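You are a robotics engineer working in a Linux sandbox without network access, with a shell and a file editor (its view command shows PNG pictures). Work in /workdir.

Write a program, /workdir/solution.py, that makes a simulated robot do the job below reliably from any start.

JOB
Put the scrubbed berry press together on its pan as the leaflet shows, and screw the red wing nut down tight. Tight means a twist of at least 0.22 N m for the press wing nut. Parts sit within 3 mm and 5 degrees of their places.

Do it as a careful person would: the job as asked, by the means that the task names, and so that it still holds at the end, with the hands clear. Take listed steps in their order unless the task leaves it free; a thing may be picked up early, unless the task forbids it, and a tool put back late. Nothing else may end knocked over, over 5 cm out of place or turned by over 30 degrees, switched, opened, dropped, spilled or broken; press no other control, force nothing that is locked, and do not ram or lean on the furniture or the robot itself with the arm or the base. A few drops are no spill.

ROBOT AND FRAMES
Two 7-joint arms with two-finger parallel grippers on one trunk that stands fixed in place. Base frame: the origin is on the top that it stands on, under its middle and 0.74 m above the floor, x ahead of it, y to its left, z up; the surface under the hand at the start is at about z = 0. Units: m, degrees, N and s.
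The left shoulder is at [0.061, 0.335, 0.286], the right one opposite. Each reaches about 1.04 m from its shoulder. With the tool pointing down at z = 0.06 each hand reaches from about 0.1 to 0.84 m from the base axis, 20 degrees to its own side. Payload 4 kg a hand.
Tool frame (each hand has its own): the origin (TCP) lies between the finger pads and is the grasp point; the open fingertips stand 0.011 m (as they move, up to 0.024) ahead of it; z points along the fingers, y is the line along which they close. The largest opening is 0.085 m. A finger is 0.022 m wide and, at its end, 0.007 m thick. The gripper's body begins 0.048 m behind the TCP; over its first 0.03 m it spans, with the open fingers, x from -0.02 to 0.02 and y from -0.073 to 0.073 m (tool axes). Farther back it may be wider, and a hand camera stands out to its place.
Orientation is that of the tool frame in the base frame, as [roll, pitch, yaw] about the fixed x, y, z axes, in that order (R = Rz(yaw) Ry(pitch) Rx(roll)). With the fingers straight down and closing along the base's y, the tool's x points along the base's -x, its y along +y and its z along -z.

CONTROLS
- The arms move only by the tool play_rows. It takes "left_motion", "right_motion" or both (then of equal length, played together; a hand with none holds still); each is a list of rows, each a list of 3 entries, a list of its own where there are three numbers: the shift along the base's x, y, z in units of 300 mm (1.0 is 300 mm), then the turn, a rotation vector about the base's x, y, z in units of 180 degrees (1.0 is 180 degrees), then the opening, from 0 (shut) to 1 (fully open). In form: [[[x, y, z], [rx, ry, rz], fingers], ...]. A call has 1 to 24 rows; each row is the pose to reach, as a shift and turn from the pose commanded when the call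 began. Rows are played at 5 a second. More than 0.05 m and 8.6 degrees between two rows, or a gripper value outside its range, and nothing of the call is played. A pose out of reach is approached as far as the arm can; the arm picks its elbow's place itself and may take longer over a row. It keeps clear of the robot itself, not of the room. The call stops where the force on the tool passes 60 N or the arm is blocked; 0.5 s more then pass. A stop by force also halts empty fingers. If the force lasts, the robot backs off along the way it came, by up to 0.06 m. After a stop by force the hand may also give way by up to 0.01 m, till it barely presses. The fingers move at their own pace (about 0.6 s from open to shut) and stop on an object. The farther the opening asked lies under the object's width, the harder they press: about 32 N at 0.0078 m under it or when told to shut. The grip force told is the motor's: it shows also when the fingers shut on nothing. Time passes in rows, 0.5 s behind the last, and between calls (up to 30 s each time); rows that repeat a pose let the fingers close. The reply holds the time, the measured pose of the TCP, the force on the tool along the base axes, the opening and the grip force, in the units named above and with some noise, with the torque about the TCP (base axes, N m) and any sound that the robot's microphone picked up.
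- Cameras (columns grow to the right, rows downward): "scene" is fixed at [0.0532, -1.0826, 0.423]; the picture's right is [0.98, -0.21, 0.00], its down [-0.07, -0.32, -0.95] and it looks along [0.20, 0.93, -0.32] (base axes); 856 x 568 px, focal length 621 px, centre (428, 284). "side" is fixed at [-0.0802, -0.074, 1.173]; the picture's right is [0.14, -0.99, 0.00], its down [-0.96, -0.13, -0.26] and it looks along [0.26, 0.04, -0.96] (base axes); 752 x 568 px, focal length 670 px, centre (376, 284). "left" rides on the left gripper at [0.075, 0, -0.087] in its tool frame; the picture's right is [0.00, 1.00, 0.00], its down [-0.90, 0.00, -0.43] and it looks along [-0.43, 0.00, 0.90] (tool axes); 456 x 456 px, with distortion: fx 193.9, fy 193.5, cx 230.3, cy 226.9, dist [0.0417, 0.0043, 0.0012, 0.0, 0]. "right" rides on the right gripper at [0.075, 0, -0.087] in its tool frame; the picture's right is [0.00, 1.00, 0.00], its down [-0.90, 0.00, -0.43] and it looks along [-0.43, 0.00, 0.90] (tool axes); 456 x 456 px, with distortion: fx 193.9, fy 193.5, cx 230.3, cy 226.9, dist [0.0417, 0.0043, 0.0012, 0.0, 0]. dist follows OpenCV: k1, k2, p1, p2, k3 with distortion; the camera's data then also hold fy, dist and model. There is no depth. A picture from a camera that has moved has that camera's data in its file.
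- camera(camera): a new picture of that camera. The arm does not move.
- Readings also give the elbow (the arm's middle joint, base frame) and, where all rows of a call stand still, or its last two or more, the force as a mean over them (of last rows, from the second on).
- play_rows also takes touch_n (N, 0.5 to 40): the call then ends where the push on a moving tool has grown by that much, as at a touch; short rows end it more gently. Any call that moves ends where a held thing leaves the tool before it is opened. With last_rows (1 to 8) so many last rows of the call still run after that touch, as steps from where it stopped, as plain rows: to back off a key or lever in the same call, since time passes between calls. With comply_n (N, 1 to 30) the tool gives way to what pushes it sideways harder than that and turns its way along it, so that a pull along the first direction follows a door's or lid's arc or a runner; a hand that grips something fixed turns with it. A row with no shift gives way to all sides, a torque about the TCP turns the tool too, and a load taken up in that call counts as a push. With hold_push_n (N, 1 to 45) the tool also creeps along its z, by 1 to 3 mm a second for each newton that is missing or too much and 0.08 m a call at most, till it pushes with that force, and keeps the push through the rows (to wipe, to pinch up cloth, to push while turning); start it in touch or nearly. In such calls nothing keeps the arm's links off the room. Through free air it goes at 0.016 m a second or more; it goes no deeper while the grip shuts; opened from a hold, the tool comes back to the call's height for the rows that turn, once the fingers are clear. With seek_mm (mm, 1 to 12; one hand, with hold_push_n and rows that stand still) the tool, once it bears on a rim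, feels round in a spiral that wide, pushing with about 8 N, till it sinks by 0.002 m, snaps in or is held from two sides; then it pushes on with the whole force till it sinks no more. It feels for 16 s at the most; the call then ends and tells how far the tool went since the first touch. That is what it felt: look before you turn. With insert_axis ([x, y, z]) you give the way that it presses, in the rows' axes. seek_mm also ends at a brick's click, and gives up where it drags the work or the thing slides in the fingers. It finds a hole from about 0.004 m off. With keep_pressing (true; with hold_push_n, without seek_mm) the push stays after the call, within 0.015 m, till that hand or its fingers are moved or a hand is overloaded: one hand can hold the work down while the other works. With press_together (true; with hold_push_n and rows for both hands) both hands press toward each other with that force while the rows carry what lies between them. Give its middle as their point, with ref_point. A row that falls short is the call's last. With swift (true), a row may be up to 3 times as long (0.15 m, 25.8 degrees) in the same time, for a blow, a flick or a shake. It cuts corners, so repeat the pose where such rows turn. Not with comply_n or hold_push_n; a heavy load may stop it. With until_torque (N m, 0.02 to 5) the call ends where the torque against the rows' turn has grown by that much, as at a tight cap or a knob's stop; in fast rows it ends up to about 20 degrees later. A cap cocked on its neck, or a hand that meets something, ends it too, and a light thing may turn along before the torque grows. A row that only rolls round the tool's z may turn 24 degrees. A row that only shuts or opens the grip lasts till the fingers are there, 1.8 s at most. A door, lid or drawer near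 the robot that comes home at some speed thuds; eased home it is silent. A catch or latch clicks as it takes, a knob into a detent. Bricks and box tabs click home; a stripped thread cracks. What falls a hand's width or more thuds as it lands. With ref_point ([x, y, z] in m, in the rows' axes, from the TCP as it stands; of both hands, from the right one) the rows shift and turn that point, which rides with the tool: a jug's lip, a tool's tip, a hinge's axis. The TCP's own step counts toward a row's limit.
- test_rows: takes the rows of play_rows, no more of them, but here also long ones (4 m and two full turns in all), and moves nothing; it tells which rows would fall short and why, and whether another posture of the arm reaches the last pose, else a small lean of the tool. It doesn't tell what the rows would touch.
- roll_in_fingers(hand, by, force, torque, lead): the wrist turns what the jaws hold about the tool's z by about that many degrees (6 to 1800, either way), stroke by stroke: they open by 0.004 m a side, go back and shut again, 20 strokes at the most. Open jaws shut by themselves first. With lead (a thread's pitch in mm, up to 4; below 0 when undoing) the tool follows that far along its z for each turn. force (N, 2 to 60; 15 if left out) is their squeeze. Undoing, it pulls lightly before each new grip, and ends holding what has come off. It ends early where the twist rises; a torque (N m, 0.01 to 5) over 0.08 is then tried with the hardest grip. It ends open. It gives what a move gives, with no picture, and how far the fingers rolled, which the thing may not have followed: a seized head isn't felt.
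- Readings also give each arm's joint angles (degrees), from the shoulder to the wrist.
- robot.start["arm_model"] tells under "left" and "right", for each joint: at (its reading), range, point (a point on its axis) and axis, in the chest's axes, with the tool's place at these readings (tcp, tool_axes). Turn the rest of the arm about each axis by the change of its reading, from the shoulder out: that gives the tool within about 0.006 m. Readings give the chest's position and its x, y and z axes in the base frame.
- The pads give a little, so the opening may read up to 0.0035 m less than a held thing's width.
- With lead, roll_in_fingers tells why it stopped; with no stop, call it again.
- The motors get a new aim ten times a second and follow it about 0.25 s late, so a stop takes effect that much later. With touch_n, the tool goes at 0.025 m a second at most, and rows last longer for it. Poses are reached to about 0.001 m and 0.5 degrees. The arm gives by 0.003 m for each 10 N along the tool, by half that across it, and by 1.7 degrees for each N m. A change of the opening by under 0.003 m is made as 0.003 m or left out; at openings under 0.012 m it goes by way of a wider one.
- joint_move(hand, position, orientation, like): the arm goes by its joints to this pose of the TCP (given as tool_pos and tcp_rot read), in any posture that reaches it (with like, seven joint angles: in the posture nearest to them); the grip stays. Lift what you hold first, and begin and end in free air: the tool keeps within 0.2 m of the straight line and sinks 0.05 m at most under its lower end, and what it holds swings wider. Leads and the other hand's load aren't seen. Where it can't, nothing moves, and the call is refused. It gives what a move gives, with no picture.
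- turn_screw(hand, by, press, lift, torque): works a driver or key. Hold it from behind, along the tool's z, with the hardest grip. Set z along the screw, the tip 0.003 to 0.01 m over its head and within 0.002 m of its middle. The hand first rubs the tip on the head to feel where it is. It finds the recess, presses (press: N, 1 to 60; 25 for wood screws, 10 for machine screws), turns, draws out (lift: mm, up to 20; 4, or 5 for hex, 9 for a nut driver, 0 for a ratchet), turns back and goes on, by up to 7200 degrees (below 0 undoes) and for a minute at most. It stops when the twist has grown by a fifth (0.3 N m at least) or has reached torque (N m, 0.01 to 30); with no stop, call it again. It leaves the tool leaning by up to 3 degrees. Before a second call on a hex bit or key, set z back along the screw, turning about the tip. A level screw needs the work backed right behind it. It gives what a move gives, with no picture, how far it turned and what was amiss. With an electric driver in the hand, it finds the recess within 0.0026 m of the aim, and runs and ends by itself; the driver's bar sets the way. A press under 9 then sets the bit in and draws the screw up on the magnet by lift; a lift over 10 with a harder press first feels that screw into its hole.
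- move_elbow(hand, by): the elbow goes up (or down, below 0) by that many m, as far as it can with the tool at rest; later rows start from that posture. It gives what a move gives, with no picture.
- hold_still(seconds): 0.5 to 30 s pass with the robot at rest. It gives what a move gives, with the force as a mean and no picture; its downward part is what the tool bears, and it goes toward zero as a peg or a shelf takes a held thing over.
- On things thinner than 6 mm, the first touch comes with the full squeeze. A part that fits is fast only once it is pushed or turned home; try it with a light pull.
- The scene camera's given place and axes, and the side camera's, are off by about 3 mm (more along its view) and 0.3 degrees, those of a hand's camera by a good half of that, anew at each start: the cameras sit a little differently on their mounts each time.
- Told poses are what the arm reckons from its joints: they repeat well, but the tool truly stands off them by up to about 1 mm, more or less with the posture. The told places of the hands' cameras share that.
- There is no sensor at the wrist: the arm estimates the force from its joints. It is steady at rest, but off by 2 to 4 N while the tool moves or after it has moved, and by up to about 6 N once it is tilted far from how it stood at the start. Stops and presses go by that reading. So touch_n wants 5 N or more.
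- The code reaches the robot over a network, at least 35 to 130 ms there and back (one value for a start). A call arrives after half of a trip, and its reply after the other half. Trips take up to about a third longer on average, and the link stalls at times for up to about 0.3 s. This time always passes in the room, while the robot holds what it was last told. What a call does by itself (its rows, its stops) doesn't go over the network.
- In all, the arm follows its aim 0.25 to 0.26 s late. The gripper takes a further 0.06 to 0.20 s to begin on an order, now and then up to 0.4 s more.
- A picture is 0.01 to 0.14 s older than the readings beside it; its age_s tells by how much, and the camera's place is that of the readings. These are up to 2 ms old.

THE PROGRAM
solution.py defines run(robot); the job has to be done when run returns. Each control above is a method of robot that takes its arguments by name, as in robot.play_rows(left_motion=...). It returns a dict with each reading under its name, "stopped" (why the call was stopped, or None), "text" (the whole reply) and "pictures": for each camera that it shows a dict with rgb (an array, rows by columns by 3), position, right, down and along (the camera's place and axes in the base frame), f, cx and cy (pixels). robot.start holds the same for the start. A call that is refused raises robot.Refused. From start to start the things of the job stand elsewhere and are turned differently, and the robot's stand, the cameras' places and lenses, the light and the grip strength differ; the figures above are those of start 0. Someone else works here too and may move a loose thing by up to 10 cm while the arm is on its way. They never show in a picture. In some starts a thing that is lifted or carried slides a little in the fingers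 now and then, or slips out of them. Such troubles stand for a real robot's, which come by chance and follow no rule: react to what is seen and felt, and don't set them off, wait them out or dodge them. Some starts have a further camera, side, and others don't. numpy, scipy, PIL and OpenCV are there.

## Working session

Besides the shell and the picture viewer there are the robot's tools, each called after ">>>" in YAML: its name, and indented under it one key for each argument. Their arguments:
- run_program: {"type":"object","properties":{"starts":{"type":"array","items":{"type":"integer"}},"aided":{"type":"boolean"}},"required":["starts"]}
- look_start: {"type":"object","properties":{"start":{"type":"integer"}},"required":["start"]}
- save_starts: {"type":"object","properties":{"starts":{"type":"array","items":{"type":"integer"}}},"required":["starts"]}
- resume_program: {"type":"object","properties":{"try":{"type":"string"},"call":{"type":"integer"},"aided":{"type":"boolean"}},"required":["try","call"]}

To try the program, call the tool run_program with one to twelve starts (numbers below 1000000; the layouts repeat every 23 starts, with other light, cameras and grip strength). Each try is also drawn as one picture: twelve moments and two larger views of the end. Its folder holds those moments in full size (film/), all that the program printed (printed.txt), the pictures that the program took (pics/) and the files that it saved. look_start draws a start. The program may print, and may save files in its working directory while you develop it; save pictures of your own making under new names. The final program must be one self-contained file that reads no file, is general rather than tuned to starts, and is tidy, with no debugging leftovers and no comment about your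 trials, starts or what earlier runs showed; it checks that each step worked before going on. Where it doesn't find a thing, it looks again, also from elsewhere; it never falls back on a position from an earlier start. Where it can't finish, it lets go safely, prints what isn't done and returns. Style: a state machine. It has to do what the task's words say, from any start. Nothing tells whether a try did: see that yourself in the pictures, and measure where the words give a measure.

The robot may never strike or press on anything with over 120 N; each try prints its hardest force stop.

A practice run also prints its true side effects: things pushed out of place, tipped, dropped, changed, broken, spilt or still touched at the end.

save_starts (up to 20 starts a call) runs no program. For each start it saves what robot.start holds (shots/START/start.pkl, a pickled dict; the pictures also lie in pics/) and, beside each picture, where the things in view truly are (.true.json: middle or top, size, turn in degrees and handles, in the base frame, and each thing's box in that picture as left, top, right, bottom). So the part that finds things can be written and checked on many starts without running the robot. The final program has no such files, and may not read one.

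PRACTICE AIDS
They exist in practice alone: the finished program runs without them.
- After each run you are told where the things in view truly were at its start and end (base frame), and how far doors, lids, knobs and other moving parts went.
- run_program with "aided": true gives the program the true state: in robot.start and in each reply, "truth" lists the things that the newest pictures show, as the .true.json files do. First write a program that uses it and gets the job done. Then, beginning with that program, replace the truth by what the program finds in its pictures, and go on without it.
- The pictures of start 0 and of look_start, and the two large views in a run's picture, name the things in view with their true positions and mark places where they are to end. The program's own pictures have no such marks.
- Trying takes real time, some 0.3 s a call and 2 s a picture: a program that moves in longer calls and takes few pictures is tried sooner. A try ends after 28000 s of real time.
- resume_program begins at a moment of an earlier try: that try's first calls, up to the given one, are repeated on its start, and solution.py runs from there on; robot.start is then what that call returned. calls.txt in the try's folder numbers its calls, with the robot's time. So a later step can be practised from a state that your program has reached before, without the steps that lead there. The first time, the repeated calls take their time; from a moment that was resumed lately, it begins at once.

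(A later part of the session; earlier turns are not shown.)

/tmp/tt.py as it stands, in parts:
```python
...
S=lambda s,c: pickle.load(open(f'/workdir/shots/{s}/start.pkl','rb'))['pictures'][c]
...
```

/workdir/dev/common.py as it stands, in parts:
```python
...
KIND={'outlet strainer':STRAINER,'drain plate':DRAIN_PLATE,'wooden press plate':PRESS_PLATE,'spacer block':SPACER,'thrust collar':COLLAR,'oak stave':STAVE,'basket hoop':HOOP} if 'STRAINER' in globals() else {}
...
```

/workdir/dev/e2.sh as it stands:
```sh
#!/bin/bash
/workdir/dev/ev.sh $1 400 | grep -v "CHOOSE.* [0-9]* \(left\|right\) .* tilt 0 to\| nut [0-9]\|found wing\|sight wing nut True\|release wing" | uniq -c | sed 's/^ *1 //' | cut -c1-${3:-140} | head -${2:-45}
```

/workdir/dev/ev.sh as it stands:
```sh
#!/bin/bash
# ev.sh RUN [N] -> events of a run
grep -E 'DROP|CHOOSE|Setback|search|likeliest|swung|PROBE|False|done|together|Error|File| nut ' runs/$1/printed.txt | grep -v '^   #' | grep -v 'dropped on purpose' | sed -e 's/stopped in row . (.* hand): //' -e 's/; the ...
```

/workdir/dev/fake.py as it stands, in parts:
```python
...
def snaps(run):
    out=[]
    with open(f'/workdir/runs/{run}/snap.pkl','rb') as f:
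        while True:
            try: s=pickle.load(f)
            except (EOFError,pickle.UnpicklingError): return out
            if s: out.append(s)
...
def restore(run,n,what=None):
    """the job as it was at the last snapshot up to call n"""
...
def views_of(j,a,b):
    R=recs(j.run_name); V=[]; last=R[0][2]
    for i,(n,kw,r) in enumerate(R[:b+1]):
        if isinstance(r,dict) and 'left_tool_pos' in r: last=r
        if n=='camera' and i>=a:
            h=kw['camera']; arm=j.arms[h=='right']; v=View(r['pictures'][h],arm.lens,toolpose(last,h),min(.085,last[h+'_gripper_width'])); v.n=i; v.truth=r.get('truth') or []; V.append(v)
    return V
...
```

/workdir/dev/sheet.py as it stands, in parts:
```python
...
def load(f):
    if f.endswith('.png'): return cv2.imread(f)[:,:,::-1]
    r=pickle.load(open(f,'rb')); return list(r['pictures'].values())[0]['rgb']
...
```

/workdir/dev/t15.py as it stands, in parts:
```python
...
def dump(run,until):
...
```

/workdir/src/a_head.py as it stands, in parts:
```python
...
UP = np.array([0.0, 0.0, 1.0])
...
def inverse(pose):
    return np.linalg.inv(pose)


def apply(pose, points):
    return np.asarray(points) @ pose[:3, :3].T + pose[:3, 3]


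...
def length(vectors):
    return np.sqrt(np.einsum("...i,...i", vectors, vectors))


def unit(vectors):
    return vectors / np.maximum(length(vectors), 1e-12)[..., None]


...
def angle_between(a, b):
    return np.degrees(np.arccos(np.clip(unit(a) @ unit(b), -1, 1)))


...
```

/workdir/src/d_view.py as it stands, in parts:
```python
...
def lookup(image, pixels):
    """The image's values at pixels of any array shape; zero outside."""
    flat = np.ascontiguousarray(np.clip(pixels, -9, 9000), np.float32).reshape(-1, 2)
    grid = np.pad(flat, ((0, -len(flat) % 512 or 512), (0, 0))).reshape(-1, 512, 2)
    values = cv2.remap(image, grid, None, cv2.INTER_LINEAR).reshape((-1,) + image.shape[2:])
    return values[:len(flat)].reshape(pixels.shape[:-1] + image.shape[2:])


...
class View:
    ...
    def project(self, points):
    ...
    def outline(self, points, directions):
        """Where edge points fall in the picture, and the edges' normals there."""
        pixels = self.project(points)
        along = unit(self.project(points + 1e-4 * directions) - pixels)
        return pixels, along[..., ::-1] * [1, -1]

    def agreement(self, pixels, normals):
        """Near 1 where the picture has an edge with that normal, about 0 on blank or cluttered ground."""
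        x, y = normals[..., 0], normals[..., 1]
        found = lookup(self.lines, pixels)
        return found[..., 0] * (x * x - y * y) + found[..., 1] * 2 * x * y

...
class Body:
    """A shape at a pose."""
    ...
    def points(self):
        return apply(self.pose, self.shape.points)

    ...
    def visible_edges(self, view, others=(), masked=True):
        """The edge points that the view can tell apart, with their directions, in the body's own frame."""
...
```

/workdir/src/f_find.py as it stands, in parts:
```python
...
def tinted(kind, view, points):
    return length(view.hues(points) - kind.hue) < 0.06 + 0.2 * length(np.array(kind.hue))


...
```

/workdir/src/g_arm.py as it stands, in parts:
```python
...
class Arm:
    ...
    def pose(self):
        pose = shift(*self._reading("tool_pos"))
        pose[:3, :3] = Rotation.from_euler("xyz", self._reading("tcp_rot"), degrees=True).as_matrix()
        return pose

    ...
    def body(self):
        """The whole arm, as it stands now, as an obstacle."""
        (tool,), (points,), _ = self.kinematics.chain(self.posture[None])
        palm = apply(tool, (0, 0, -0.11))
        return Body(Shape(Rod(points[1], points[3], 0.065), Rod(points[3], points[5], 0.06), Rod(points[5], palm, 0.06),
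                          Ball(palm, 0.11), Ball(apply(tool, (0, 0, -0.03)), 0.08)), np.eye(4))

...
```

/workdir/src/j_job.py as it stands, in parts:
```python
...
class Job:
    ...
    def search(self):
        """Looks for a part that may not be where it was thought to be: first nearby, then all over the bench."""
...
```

```bash
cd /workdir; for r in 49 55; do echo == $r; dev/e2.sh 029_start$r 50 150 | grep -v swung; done
```

```text
== 49
@48 DROP 0.1 [0.1, 2.4, 0.0, 0.5, -2.9, 1.3] racked 8
@59 likeliest [(0.86, 406, 90), (0.3, 331, 46), (0.29, 338, 43), (0.27, 311, 47), (0.22, 398, 0)]
@59 search stave [266.5, 88.7, 5.0] tilt 90 err [0.5, -0.3, 0.0] tilt 90
@95 DROP 0.03 [0.7, 0.4, 0.0, 1.1, 1.2, -1.5] racked 6
@106 likeliest [(0.7, 474, 36), (0.53, 579, 32), (0.35, 530, 37), (0.27, 511, 14), (0.18, 425, 8)]
@106 search stave [418.2, 187.5, 54.4] tilt 36 err [0.2, 0.5, -0.6] tilt 36
@106 CHOOSE stave ASIDE left grip 19 course 0.002 tilt 36 to tilt 0 cost 1.6 [413.6, 214.7]
@138 sight stave False [-0.07, 94.0] [2.7, -3.4]
Setback in approach: the stave is not where it was
@147 likeliest [(0.55, 382, 0), (0.52, 482, 2), (0.51, 490, 2), (0.46, 432, 8), (0.4, 438, 7)]
@147 search stave [451.8, 259.2, 47.5] tilt 0 err [-0.2, -0.8, -6.5] tilt 0
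@152 sight stave False [0.14, 96.0] [0.3, -0.2]
Setback in approach: the stave is not where it was
@162 likeliest [(0.55, 540, 3), (0.52, 424, 0), (0.5, 544, 0), (0.38, 473, 72), (0.37, 468, 12)]
@162 search stave [431.6, 182.3, 71.9] tilt 3 err [0.6, 0.3, 17.9] tilt 0
@173 DROP 0.04 [-3.1, -3.4, 0.0, -3.5, 1.6, 0.4] racked 4
@184 likeliest [(0.83, 401, 90), (0.83, 400, 90), (0.7, 404, 90), (0.67, 427, 78), (0.63, 420, 0)]
@184 search stave [408.3, 32.6, 18.0] tilt 90 err [0.3, 0.6, 0.0] tilt 90
@187 sight stave False [0.11, 94.0] [-1.5, -1.8]
Setback in approach: the stave is not where it was
@196 likeliest [(0.6, 486, 1), (0.6, 483, 1), (0.54, 494, 2), (0.54, 475, 0), (0.38, 450, 99)]
@196 search stave [323.4, 210.8, 53.1] tilt 1 err [0.4, -0.2, -0.9] tilt 0
@219 PROBE 0.1588
@227 PROBE 0.1586
@235 PROBE 0.1583
@241 PROBE 0.1584
Setback in check: the stave is not seen in its place
@264 likeliest [(0.91, 424, 89), (0.2, 75, 0), (0.19, 437, 0), (0.18, 272, 7), (0.17, 103, 7)]
@264 search stave [325.7, -141.3, 74.9] tilt 89 err [-0.3, -0.3, -0.1] tilt 89
@264 CHOOSE stave ASIDE right grip 6 course 0.0 tilt 89 to tilt 0 cost 1.1 [288.9, -111.3]
@294 CHOOSE stave 7 left grip 0 course 0.0 tilt 7 to tilt 0 cost 0.6 [473.5, 201.8]
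@300 sight stave False [0.04, 94.0] [0.9, 2.4] err [6.1, -7.4, 0.1] tilt 0
Setback in approach: the stave is not where it was
@310 likeliest [(0.63, 322, 0), (0.54, 419, 1), (0.41, 581, 100), (0.4, 421, 79), (0.4, 391, 84)]
@310 search stave [365.0, 227.6, 47.5] tilt 0 err [-1.0, 0.6, -6.5] tilt 0
@310 CHOOSE stave 7 left grip 0 course 0.0 tilt 3 to tilt 0 cost 0.5 [429.5, 181.5]
Setback in grasp: the stave is not between the fingers
@329 likeliest [(0.63, 470, 0), (0.63, 469, 0), (0.53, 586, 3), (0.42, 385, 93), (0.39, 398, 89)]
@329 search stave [431.5, 182.2, 53.0] tilt 0 err [0.5, 0.2, -1.0] tilt 0
Setback in grasp: the stave is not between the fingers
@348 likeliest [(0.52, 443, 3), (0.47, 405, 10), (0.38, 433, 109), (0.37, 384, 90), (0.32, 575, 94)]
Setback in search: the stave was not found
@381 likeliest [(0.38, 409, 90), (0.37, 409, 90), (0.33, 489, 80), (0.28, 548, 89), (0.26, 584, 72)]
Setback in search: the stave was not found
@414 likeliest [(0.39, 399, 90), (0.33, 386, 90), (0.32, 387, 90), (0.27, 516, 90), (0.2, 378, 0)]
Setback in search: the stave was not found
== 55
@158 DROP 0.1 [-0.6, -0.2, -0.0, -2.9, 1.2, -0.8] racked 4
@169 likeliest [(0.88, 401, 90), (0.32, 460, 44), (0.31, 493, 40), (0.31, 466, 37), (0.31, 287, 7)]
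@169 search stave [395.1, 104.0, 5.0] tilt 90 err [0.1, 0.0, 0.0] tilt 90
@179 DROP 0.04 [0.8, -2.8, 0.0, 2.0, 4.2, -0.2] racked 3
@190 likeliest [(0.87, 325, 90), (0.87, 315, 90), (0.78, 385, 90), (0.68, 529, 89), (0.66, 483, 82)]
@190 search stave [251.3, 207.8, 2.7] tilt 90 err [0.3, 0.8, -2.3] tilt 90
@200 DROP 0.03 [0.3, -0.7, -0.0, 1.9, 3.8, 0.1] racked 2
@211 likeliest [(0.87, 409, 90), (0.87, 406, 90), (0.45, 365, 7), (0.37, 444, 1), (0.37, 444, 0)]
@211 search stave [321.1, 92.8, 26.4] tilt 90 err [0.1, -0.2, -0.6] tilt 90
@211 CHOOSE stave ASIDE left grip 7 course 0.0 tilt 90 to tilt 0 cost 1.2 [273.7, 92.0]
@267 CHOOSE stave 11 left grip 1 course 0.0 tilt 8 to tilt 0 cost 0.7 [254.0, 154.5]
@294 CHOOSE stave ASIDE left grip 11 course 0.0 tilt 90 to tilt 0 cost 1.3 [360.3, 71.7]
@318 PROBE 0.078
     14 Setback in choose: no grip on the stave
Not done. Not in place: 1 x stave.
```

```bash
cd /workdir; for r in 58 60; do echo == $r; dev/e2.sh 029_start$r 200 150 | grep -v "swung\|likeliest" | head -44; done
```

```text
== 58
@47 DROP 0.1 [-0.7, 2.4, -0.0, 2.0, -1.9, -0.4] racked 8
@58 search stave [283.4, 120.2, 39.5] tilt 91 err [1.4, 1.2, -0.5] tilt 90
@153 DROP 0.06 [0.2, 1.5, -0.0, 3.4, 4.2, 1.8] racked 4
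@164 search stave [289.1, 308.9, 5.0] tilt 90 err [2.1, 0.9, 0.0] tilt 90
@174 DROP 0.06 [-1.2, 2.3, -0.0, 0.0, -1.0, 1.4] racked 3
@185 search stave [345.5, 140.3, 26.3] tilt 89 err [1.5, 0.3, -0.7] tilt 90
@185 CHOOSE stave ASIDE right grip 22 course 0.0 tilt 89 to tilt 90 cost 1.2 [361.3, 95.5]
@239 CHOOSE stave 10 right grip 0 course 0.0 tilt 8 to tilt 0 cost 0.6 [275.8, 142.2]
@267 CHOOSE stave ASIDE right grip 33 course 0.0 tilt 91 to tilt 90 cost 0.6 [312.2, 158.0]
@290 CHOOSE stave 11 right grip 3 course 0.0 tilt 90 to tilt 0 cost 1.4 [484.1, -182.5]
@322 CHOOSE stave ASIDE right grip 7 course 0.0 tilt 90 to tilt 0 cost 1.7 [557.5, -142.7]
@347 PROBE 0.1072
@385 CHOOSE stave ASIDE right grip 22 course 0.006 tilt 90 to tilt 90 cost 1.6 [267.2, 266.7]
@413 CHOOSE stave ASIDE right grip 7 course 0.0 tilt 90 to tilt 0 cost 1.6 [557.6, -143.3]
@436 PROBE 0.1107
@443 PROBE 0.1103
@448 PROBE 0.1105
@453 PROBE 0.1099
@459 PROBE 0.1103
@463 PROBE 0.1103
@467 PROBE 0.1102
@474 PROBE 0.1104
Setback in insert: the stave did not go home
@490 PROBE 0.1096
@497 PROBE 0.1091
@503 PROBE 0.109
@509 PROBE 0.1092
@515 PROBE 0.109
@519 PROBE 0.109
@525 PROBE 0.1091
@531 PROBE 0.1092
Setback in insert: the stave did not go home
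@557 CHOOSE stave ASIDE right grip 6 course 0.0 tilt 90 to tilt 0 cost 0.9 [357.7, -503.7]
@581 PROBE 0.1148
@587 PROBE 0.1148
@593 PROBE 0.1145
@599 PROBE 0.1143
@605 PROBE 0.1143
@609 PROBE 0.1144
@614 PROBE 0.1142
@621 PROBE 0.1133
Setback in insert: the stave did not go home
@639 PROBE 0.1132
@645 PROBE 0.1123
== 60
@49 DROP 0.1 [-4.8, 0.4, -0.0, 5.7, 0.1, -1.3] racked 8
Setback in search: the stave was not found
@92 search stave [374.9, 176.5, 5.0] tilt 90 err [-0.1, 0.5, 0.0] tilt 90
@102 DROP 0.04 [-1.2, 3.0, -0.0, -0.3, -1.2, -0.9] racked 7
@113 search stave [180.7, 124.0, 19.5] tilt 107 err [-0.3, -0.0, -1.5] tilt 107
@113 CHOOSE stave ASIDE right grip 14 course 0.0 tilt 107 to tilt 90 cost 1.8 [200.1, 165.0]
@153 DROP 0.03 [0.4, 0.2, -0.0, 1.1, -0.2, -1.8] racked 6
@165 search stave [196.8, 230.0, 58.4] tilt 16 err [-0.2, -0.0, -0.6] tilt 16
@165 CHOOSE stave 6 right grip 1 course 0.0 tilt 16 to tilt 0 cost 0.7 [197.6, 243.1]
@299 CHOOSE stave 11 right grip 0 course 0.0 tilt 8 to tilt 0 cost 0.6 [155.1, 172.8]
@327 CHOOSE stave ASIDE left grip 6 course 0.0 tilt 90 to tilt 0 cost 1.2 [323.2, -346.2]
Setback in check: the stave is not seen in its place
@394 search stave [374.7, 176.7, 7.0] tilt 90 err [-0.3, 0.7, 2.0] tilt 90
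Setback in choose: no grip on the stave
@403 search stave [374.8, 176.1, 5.0] tilt 90 err [-0.2, 0.1, 0.0] tilt 90
Setback in choose: no grip on the stave
@412 search stave [374.5, 175.8, 5.0] tilt 90 err [-0.5, -0.2, 0.0] tilt 90
Setback in choose: no grip on the stave
@421 search stave [374.6, 176.1, 5.0] tilt 90 err [-0.4, 0.1, 0.0] tilt 90
Setback in choose: no grip on the stave
@430 search stave [374.5, 175.8, 5.0] tilt 90 err [-0.5, -0.2, 0.0] tilt 90
Setback in choose: no grip on the stave
@439 search stave [374.4, 176.1, 5.0] tilt 90 err [-0.6, 0.1, 0.0] tilt 90
Setback in choose: no grip on the stave
@448 search stave [374.3, 176.0, 5.0] tilt 90 err [-0.7, -0.0, 0.0] tilt 90
Setback in choose: no grip on the stave
@457 search stave [374.5, 176.1, 5.0] tilt 90 err [-0.5, 0.1, 0.0] tilt 90
Setback in choose: no grip on the stave
@466 search stave [374.5, 176.0, 5.0] tilt 90 err [-0.5, -0.0, 0.0] tilt 90
Setback in choose: no grip on the stave
@475 search stave [374.5, 176.0, 5.0] tilt 90 err [-0.5, -0.0, 0.0] tilt 90
Setback in choose: no grip on the stave
@484 search stave [374.3, 175.8, 5.0] tilt 90 err [-0.7, -0.2, 0.0] tilt 90
Setback in choose: no grip on the stave
@493 search stave [374.5, 175.7, 5.0] tilt 90 err [-0.5, -0.3, 0.0] tilt 90
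Setback in choose: no grip on the stave
Not done. Not in place: 2 x stave.
```

```bash
cd /workdir; awk '/@327 CHOOSE/,/@394 search/' runs/029_start60/printed.txt | grep -v "^   #\|  pan " | cut -c1-150; echo; awk '/@322 CHOOSE/,/@448 PROBE/' runs/029_start58/printed.txt | grep -v "^   #\|  pan " | cut -c1-150
```

```text
@327 CHOOSE stave ASIDE left grip 6 course 0.0 tilt 90 to tilt 0 cost 1.2 [323.2, -346.2] cpu 283
@334 sight stave True [0.87, 119.0] [0.2, -0.4] err [-0.4, -0.0, -0.2] tilt 90
@336 sight stave True [0.85, 119.0] [0.1, -0.1] err [-0.4, -0.0, -0.4] tilt 90
@338 sight stave True [0.79, 119.0] [0.5, 0.3] err [-0.2, -0.0, -0.4] tilt 90
@345 inhand 4.0 err [-1.2, -0.4, -4.2] tilt 3
@345 swung [0.0, 0.0, 0.8, 0.0, -0.3, -0.0] sup 0.76 tilt 0.3 err [0.4, -0.4, -4.7] tilt 3
@348 inhand 0.0 err [-1.1, -0.6, -4.3] tilt 3
@348 swung [1.7, 0.0, 2.5, 0.0, 1.8, -0.0] sup 0.86 tilt 1.9 err [-0.4, -0.6, -4.6] tilt 3
@353 release stave off [-0.3, 0.2, -3.7]
@357 sight stave True [0.4, 96.0] [0.2, 0.2] err [-1.3, -0.3, -0.5] tilt 0
@358 CHOOSE stave 12 left grip 1 course 0.0 tilt 0 to tilt 0 cost 0.9 [200.4, 174.7] cpu 284
@361 sight stave True [0.67, 96.0] [0.1, 0.5] err [-0.9, -0.5, -0.5] tilt 0
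@363 sight stave True [0.72, 96.0] [-0.1, -0.1] err [-1.0, -0.3, -0.5] tilt 0
@365 sight stave True [0.78, 96.0] [-0.1, -0.1] err [-1.1, -0.2, -0.5] tilt 0
@371 inhand 24.5 err [0.6, 0.1, -24.7] tilt 0
@373 inhand 0.0 err [0.5, -0.7, -24.1] tilt 0
@378 release stave off [-0.3, 0.9, -3.7]
@382 sight stave True [0.4, 68.0] [1.2, -2.4] err [14.0, 5.8, -2.0] tilt 26
Setback in check: the stave is not seen in its place
@394 found stave []
@394 likeliest [(0.73, 428, 90), (0.42, 539, 124), (0.4, 523, 112), (0.37, 513, 107), (0.37, 200, 7)]
@394 search stave [374.7, 176.7, 7.0] tilt 90 err [-0.3, 0.7, 2.0] tilt 90

@322 CHOOSE stave ASIDE right grip 7 course 0.0 tilt 90 to tilt 0 cost 1.7 [557.5, -142.7] cpu 275
@326 sight stave True [0.87, 119.0] [-0.8, 0.3] err [0.8, 0.0, 1.1] tilt 90
@328 sight stave True [0.86, 119.0] [0.0, -0.1] err [0.8, 0.0, 1.2] tilt 90
@330 sight stave True [0.78, 119.0] [0.2, -0.1] err [0.9, 0.0, 1.4] tilt 90
@337 inhand 0.0 err [-1.4, 1.1, -0.1] tilt 0
@337 swung [-1.9, -0.0, 0.3, -0.0, -1.3, 0.0] sup 0.85 tilt 1.2 err [1.4, 0.5, -1.9] tilt 0
@341 inhand 0.0 err [-1.6, 0.9, -1.7] tilt 1
@341 swung [-0.8, -0.0, 1.0, 0.0, -0.2, -0.0] sup 0.83 tilt 0.3 err [1.3, 0.4, -2.9] tilt 1
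@347 inhand 0.0 err [-0.1, 1.3, -2.7] tilt 1
@347 swung [-0.6, -0.0, -0.3, 0.0, -0.5, -0.0] sup 0.69 tilt 0.3 err [0.8, 1.0, -3.1] tilt 1
@347 PROBE 0.1072
@352 release stave off [0.2, -0.1, -3.5]
@356 sight stave True [0.57, 94.0] [2.2, -1.6] err [-0.5, 3.2, -0.5] tilt 0
@357 CHOOSE stave 12 right grip 1 course 0.0 tilt 0 to tilt 0 cost 0.7 [234.1, 163.0] cpu 276
@361 sight stave True [0.63, 96.0] [-1.4, 0.2] err [-0.2, 1.9, -0.5] tilt 0
@363 sight stave True [0.64, 96.0] [0.0, 0.1] err [-0.3, 1.8, -0.5] tilt 0
@365 sight stave True [0.72, 96.0] [0.1, -0.2] err [-0.2, 2.0, -0.5] tilt 0
@371 inhand 0.5 err [-0.6, -0.1, -0.7] tilt 0
@374 inhand 0.0 err [-0.5, -0.9, -0.9] tilt 0
@380 release stave off [0.6, 0.7, -0.4]
@384 sight stave True [0.9, 98.0] [-0.8, -0.0] err [0.7, 0.8, -0.5] tilt 0
@385 CHOOSE stave ASIDE right grip 22 course 0.006 tilt 90 to tilt 90 cost 1.6 [267.2, 266.7] cpu 282
@388 sight stave True [0.87, 102.0] [-0.9, -0.8] err [-1.0, 0.0, 0.7] tilt 90
@390 sight stave True [0.88, 100.0] [0.3, -0.2] err [-1.3, 0.0, 0.6] tilt 90
@392 sight stave True [0.84, 119.0] [0.1, 0.2] err [-1.3, 0.0, 0.8] tilt 90
@399 inhand 0.0 err [1.4, -0.8, 0.0] tilt 90
@399 swung [-0.1, -0.0, 0.8, 0.0, -0.2, -0.0] sup 0.81 tilt 90.0 err [1.3, -0.8, -0.9] tilt 90
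@403 inhand 0.0 err [1.4, -0.2, -0.4] tilt 90
@403 swung [-0.2, -0.0, 0.2, 0.0, -0.3, 0.0] sup 0.83 tilt 90.2 err [0.8, -0.9, -0.9] tilt 90
@408 release stave off [1.2, -0.1, -1.2]
@412 sight stave True [0.88, 106.0] [1.4, 0.2] err [0.9, 0.0, 1.0] tilt 90
@413 CHOOSE stave ASIDE right grip 7 course 0.0 tilt 90 to tilt 0 cost 1.6 [557.6, -143.3] cpu 283
@417 sight stave True [0.87, 119.0] [-0.8, -0.3] err [0.2, 0.0, 0.9] tilt 90
@419 sight stave True [0.86, 119.0] [0.1, -0.1] err [0.2, 0.0, 1.0] tilt 90
@421 sight stave True [0.79, 119.0] [0.2, 0.0] err [0.3, 0.0, 1.1] tilt 90
@428 inhand 0.0 err [-1.7, 1.0, -0.3] tilt 0
@428 swung [0.3, -0.0, 0.9, -0.0, 0.2, 0.0] sup 0.88 tilt 0.2 err [1.4, 0.5, -0.4] tilt 0
@432 inhand 0.0 err [-1.3, 1.1, -0.2] tilt 0
@432 swung [-0.7, -0.0, 0.1, -0.0, -0.4, 0.0] sup 0.75 tilt 0.3 err [1.7, 0.4, -0.9] tilt 0
@436 inhand 0.0 err [-0.6, 0.8, -1.0] tilt 0
@436 swung [-0.4, 0.0, 0.3, -0.0, -0.1, 0.0] sup 0.64 tilt 0.2 err [0.8, 0.5, -1.5] tilt 0
@436 PROBE 0.1107
@443 inhand 0.0 err [-0.6, 1.0, -1.8] tilt 0
@443 swung [-0.3, 0.0, 0.4, 0.0, -0.0, -0.0] sup 0.66 tilt 0.3 err [0.8, 0.8, -2.3] tilt 0
@443 PROBE 0.1103
@448 inhand 0.0 err [0.2, 1.2, -1.2] tilt 0
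@448 swung [-1.2, 0.0, -0.2, 0.0, -0.8, -0.0] sup 0.68 tilt 0.9 err [0.5, 1.1, -2.2] tilt 0
@448 PROBE 0.1105
```

```bash
cd /workdir; cat > dev/t83.py <<'E'
import glob,re,collections,pickle
import numpy as np
out=[]
for f in sorted(glob.glob('/workdir/runs/0[12]*/printed.txt')):
    run=f.split('/')[-2]
    if int(run[:3])<18: continue
    for l in open(f):
        if 'CHOOSE' in l: kind=l.split()[2]; k=0; prev=0; ch=l
        if ' inhand ' in l:
            k+=1; e=re.search(r'err (\[.*?\]) tilt (\d+)',l); d=float(l.split()[2])
            out.append((run,l.split()[0],kind,k,d,e and eval(e[1])[2],e and int(e[2]),'ASIDE' in ch))
print(len(out),collections.Counter(o[2] for o in out))
big=[o for o in out if o[4]>=3 or (o[5] is not None and abs(o[5])>4 and o[3]==1)]
for o in big:
    if o[0][:3]!='028' or o[2]!='hoop' and o[3]<3: print(*o[:7],end=' | ')
pickle.dump(out,open('/tmp/inhand.pkl','wb'))
E
python3 dev/t83.py | sed 's/_start/_/g'
```

```text
2420 Counter({'stave': 1379, 'spacer': 320, 'wing': 164, 'strainer': 128, 'drain': 128, 'press': 107, 'hoop': 100, 'collar': 94})
018_15 @461 stave 1 13.5 1.2 0 | 018_15 @519 hoop 1 23.0 -5.3 4 | 018_18 @537 wing 1 6.0 None None | 019_19 @470 stave 1 4.0 0.1 0 | 019_20 @300 stave 2 3.0 -2.6 0 | 019_21 @81 drain 1 5.5 0.5 2 | 019_21 @218 stave 1 4.0 -1.0 0 | 019_21 @459 hoop 3 5.5 -0.0 0 | 019_24 @318 stave 1 4.5 -0.4 0 | 019_28 @274 stave 1 -0.5 4.8 0 | 019_28 @278 stave 2 4.0 0.3 0 | 019_28 @410 stave 1 15.5 -0.8 1 | 019_28 @440 hoop 1 5.5 -0.5 1 | 019_30 @318 stave 1 10.5 -0.2 0 | 019_31 @575 wing 1 18.5 None None | 019_35 @219 stave 1 5.5 -0.2 0 | 019_35 @325 stave 1 13.0 -1.1 1 | 019_35 @352 stave 1 6.0 -1.1 0 | 023_0 @349 stave 1 3.5 -0.2 0 | 023_0 @473 stave 1 4.0 -0.1 0 | 023_14 @83 wing 1 18.0 None None | 023_19 @408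 stave 1 3.5 -0.9 0 | 023_30 @503 hoop 2 5.5 -0.8 1 | 023_35 @422 stave 1 13.5 -1.1 1 | 023_8 @303 stave 1 4.5 -0.7 0 | 023_8 @332 stave 1 5.0 0.0 1 | 024_12 @242 wing 1 4.5 None None | 026_37 @444 stave 1 5.5 -5.5 3 | 026_37 @516 hoop 1 24.5 -5.5 5 | 026_42 @364 stave 1 3.5 -0.2 1 | 026_42 @420 stave 1 6.5 -0.4 0 | 026_42 @474 stave 1 3.5 0.5 0 | 026_43 @405 stave 1 11.5 -11.7 0 | 026_47 @317 stave 1 5.5 -1.8 0 | 026_47 @346 stave 1 5.5 -1.0 0 | 028_37 @299 stave 1 11.5 -2.5 0 | 028_37 @389 stave 1 4.5 -0.9 1 | 028_37 @550 stave 1 4.0 -2.3 94 | 028_42 @322 stave 1 3.5 0.6 1 | 028_42 @406 stave 1 5.5 -0.5 0 | 028_42 @538 stave 1 4.0 0.5 1 | 028_42 @574 stave 1 5.0 -0.5 1 | 028_42 @603 stave 1 11.0 -6.6 1 | 028_46 @219 spacer 1 4.5 -3.0 6 | 028_46 @268 stave 1 5.5 -7.4 11 | 028_46 @293 stave 1 -1.0 -15.0 36 | 028_46 @659 stave 1 14.0 -20.6 149 | 028_49 @425 stave 1 4.5 0.6 0 | 028_49 @562 stave 1 6.5 -0.9 1 | 028_49 @565 stave 2 3.5 -1.1 0 | 028_51 @238 stave 1 8.0 0.3 1 | 028_51 @534 stave 1 22.5 -3.0 1 | 028_51 @569 stave 1 8.0 0.3 2 | 028_51 @597 stave 2 6.0 -3.0 0 | 028_52 @403 stave 2 4.0 -3.6 0 | 028_53 @587 stave 2 19.0 None None | 028_54 @768 stave 1 3.5 -3.4 0 | 028_55 @237 stave 2 6.0 -1.2 0 | 028_55 @261 stave 1 17.0 -0.9 0 | 028_55 @314 stave 1 4.0 -0.3 0 | 028_55 @549 stave 1 5.5 -1.8 1 | 028_55 @789 stave 1 5.0 0.4 0 | 028_56 @249 stave 1 10.0 -13.2 92 | 029_46 @223 stave 1 18.0 0.1 1 | 029_46 @260 stave 2 24.5 -26.2 0 | 029_46 @415 stave 1 3.5 0.3 1 | 029_49 @123 stave 1 -0.5 12.7 8 | 029_49 @126 stave 2 15.5 -2.2 7 | 029_49 @211 stave 1 0.0 -5.9 0 | 029_49 @248 stave 7 15.0 -22.1 3 | 029_53 @395 stave 2 24.5 -24.8 1 | 029_53 @432 stave 1 11.5 -0.1 1 | 029_53 @434 stave 2 3.0 -1.3 2 | 029_55 @80 stave 1 5.0 -0.1 1 | 029_55 @106 stave 1 11.0 0.5 0 | 029_60 @129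 stave 1 3.5 -3.3 93 | 029_60 @181 stave 2 23.5 -23.0 1 | 029_60 @205 stave 1 5.0 -1.4 0 | 029_60 @345 stave 1 4.0 -4.2 3 | 029_60 @371 stave 1 24.5 -24.7 0 | 029_61 @247 stave 1 3.5 -1.0 0 | 029_61 @276 stave 1 6.0 -8.7 11 | 029_61 @315 stave 1 7.5 -0.9 1 | 029_61 @419 stave 1 20.5 None None | 
```

```bash
cd /workdir/dev; cat > t84.py <<'E'
"""per-drop features of all in-hand views -> slid*.pkl"""
from fake import *
drops=np.arange(-0.001,0.025,0.0005); out=[]
for d in sorted(glob.glob('/workdir/runs/02[3-9]*'))[int(sys.argv[1])::2]:
    run=d.split('/')[-1]
    if not os.path.exists(d+'/snap.pkl') or not os.path.exists(d+'/log.pkl'): continue
    N=[int(l.split()[0][1:]) for l in open(d+'/printed.txt') if ' inhand ' in l]; S=snaps(run)
    for a,b in zip(S,S[1:]+[dict(n=1e9)]):
        if a['what']!='carry': continue
        ns=[n for n in N if a['n']<n<=b['n']][:2]
        if not ns: continue
        j=restore(run,a['n'],'carry'); t=j.task
        for k,n in enumerate(ns):
            v=views_of(j,n,n)[0]; body=Body(t.part.shape,v.tool@inverse(t.hold))
            T=[x for x in v.truth if KIND[x['name']] is t.part.kind]
            if not T: continue
            tr=min(T,key=lambda x:length(np.array(x['centre'])-body.middle+.01*UP)); off=body.middle-tr['centre']
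            if length(off[:2])>.005 or abs(tr['tilt']-angle_between(body.pose[:3,2],UP))>5 and tr['tilt']<170: continue
            e=body.visible_edges(v); P=apply(body.pose,e[:,:3]); px,nr=v.outline(P,e[:,3:]@body.pose[:3,:3].T)
            tell=((v.project(P-.001*UP)-px)*nr).sum(1)**2; Q=v.project(P-drops[:,None,None]*UP)
            inner=P+.003*unit(body.middle-P)
            out.append(dict(run=run,n=n,k=k,kind=t.part.kind.name,true=off[2],up=t.part.pose[2,2]>.98,toup=body.pose[2,2]>.9,A=v.agreement(Q,nr).astype('f4'),C=lookup(v.clear,Q).astype('f4'),tell=tell,z=P[:,2]-body.points[:,2].min(),tint=tinted(t.part.kind,v,inner-drops[:,None,None]*UP),hold=t.hold))
pickle.dump(out,open(f'slid{sys.argv[1]}.pkl','wb'))
E
(OMP_NUM_THREADS=1 python3 t84.py 0 & OMP_NUM_THREADS=1 python3 t84.py 1; wait); cat > t85.py <<'E'
import pickle,numpy as np,collections
o=pickle.load(open('slid0.pkl','rb'))+pickle.load(open('slid1.pkl','rb')); drops=np.arange(-0.001,0.025,0.0005)
prior=0.12*np.minimum(np.abs(drops)/0.003,1)
def base(c):
    w=np.minimum(c['tell'],.25)*c['C']; return (c['A']*w).sum(1)/(w.sum(1)+.3)
def report(name,F,show=False):
    E=collections.defaultdict(list)
    for c in o: E[c['kind']].append((1e3*(drops[F(c).argmax()]-c['true']),c['run'][:3]+'_'+c['run'][9:],c['n'],round(1e3*c['true'],1)))
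    print(name,{k:(len(e),int(sum(x[0]>4 for x in e)),int(sum(x[0]<-4 for x in e))) for k,e in E.items()})
    if show: print([(k[:3],round(float(x[0])),*x[1:3],float(x[3])) for k,e in E.items() for x in e if abs(x[0])>4])
if __name__=='__main__':
    report('now',lambda c:base(c)-prior,True)
E
python3 t85.py
```

```text
now {'drain plate': (76, 0, 0), 'strainer': (66, 0, 0), 'press plate': (62, 0, 0), 'spacer': (190, 0, 0), 'stave': (824, 30, 1), 'hoop': (56, 7, 0), 'collar': (56, 0, 0)}
[('sta', 5, '026_37', 444, 0.0), ('sta', 6, '026_37', 448, -0.1), ('sta', 12, '026_43', 405, -0.2), ('sta', 20, '028_42', 324, 3.6), ('sta', 7, '028_42', 603, 4.4), ('sta', 16, '028_53', 587, -17.0), ('sta', 36, '028_53', 645, -35.7), ('sta', 19, '028_53', 832, -18.7), ('sta', 18, '028_53', 836, -18.3), ('sta', 19, '028_53', 897, -19.1), ('sta', 36, '028_53', 900, -19.0), ('sta', 5, '028_55', 602, 0.2), ('sta', 6, '029_49', 211, -5.9), ('sta', 5, '029_49', 284, -0.7), ('sta', 25, '029_53', 395, -0.3), ('sta', 4, '029_56', 160, -4.1), ('sta', -4, '029_56', 189, 4.9), ('sta', 33, '029_61', 419, -12.6), ('sta', 31, '029_61', 421, -12.7), ('sta', 5, '028_46', 783, -0.6), ('sta', 6, '028_46', 847, -7.0), ('sta', 7, '028_46', 851, -6.7), ('sta', 5, '028_54', 772, -0.5), ('sta', 25, '029_46', 260, -0.1), ('sta', 4, '029_58', 483, -4.3), ('sta', 4, '029_58', 487, -4.2), ('sta', 4, '029_58', 632, -4.5), ('sta', 5, '029_58', 634, -4.8), ('sta', 23, '029_60', 181, 0.3), ('sta', 4, '029_60', 345, -0.2), ('sta', 25, '029_60', 371, -0.2), ('hoo', 6, '026_37', 516, 19.0), ('hoo', 5, '026_37', 520, 19.1), ('hoo', 6, '028_42', 632, 18.7), ('hoo', 6, '028_42', 635, 18.7), ('hoo', 5, '028_55', 844, 18.3), ('hoo', 6, '028_55', 848, 17.5), ('hoo', 5, '028_54', 798, 15.3)]
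```

```bash
cd /workdir && ls && cat build.sh && wc -l src/* && cat dev/t85.py && cat dev/e2.sh
```

```text
__pycache__
build.sh
dev
pics
runs
shots
solution.py
src
start0
v
#!/bin/bash
# ./build.sh            -> final program
# ./build.sh dev [file] -> with the logging hook (and an experiment that redefines run)
cd /workdir
cat src/*.py > solution.py
if [ "$1" = dev ]; then [ -n "$2" ] && cat "$2" >> solution.py; cat dev/hook.py >> solution.py; fi
python3 -m py_compile solution.py && wc -l solution.py
    93 src/a_head.py
   120 src/b_kin.py
   121 src/c_shapes.py
   253 src/d_view.py
   175 src/e_parts.py
   314 src/f_find.py
   190 src/g_arm.py
   178 src/h_world.py
   679 src/j_job.py
  2123 total
import pickle,numpy as np,collections
o=pickle.load(open('slid0.pkl','rb'))+pickle.load(open('slid1.pkl','rb')); drops=np.arange(-0.001,0.025,0.0005)
prior=0.12*np.minimum(np.abs(drops)/0.003,1)
def base(c):
    w=np.minimum(c['tell'],.25)*c['C']; return (c['A']*w).sum(1)/(w.sum(1)+.3)
def report(name,F,show=False):
    E=collections.defaultdict(list)
    for c in o: E[c['kind']].append((1e3*(drops[F(c).argmax()]-c['true']),c['run'][:3]+'_'+c['run'][9:],c['n'],round(1e3*c['true'],1)))
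    print(name,{k:(len(e),int(sum(x[0]>4 for x in e)),int(sum(x[0]<-4 for x in e))) for k,e in E.items()})
    if show: print([(k[:3],round(float(x[0])),*x[1:3],float(x[3])) for k,e in E.items() for x in e if abs(x[0])>4])
if __name__=='__main__':
    report('now',lambda c:base(c)-prior,True)
#!/bin/bash
/workdir/dev/ev.sh $1 400 | grep -v "CHOOSE.* [0-9]* \(left\|right\) .* tilt 0 to\| nut [0-9]\|found wing\|sight wing nut True\|release wing" | uniq -c | sed 's/^ *1 //' | cut -c1-${3:-140} | head -${2:-45}
```

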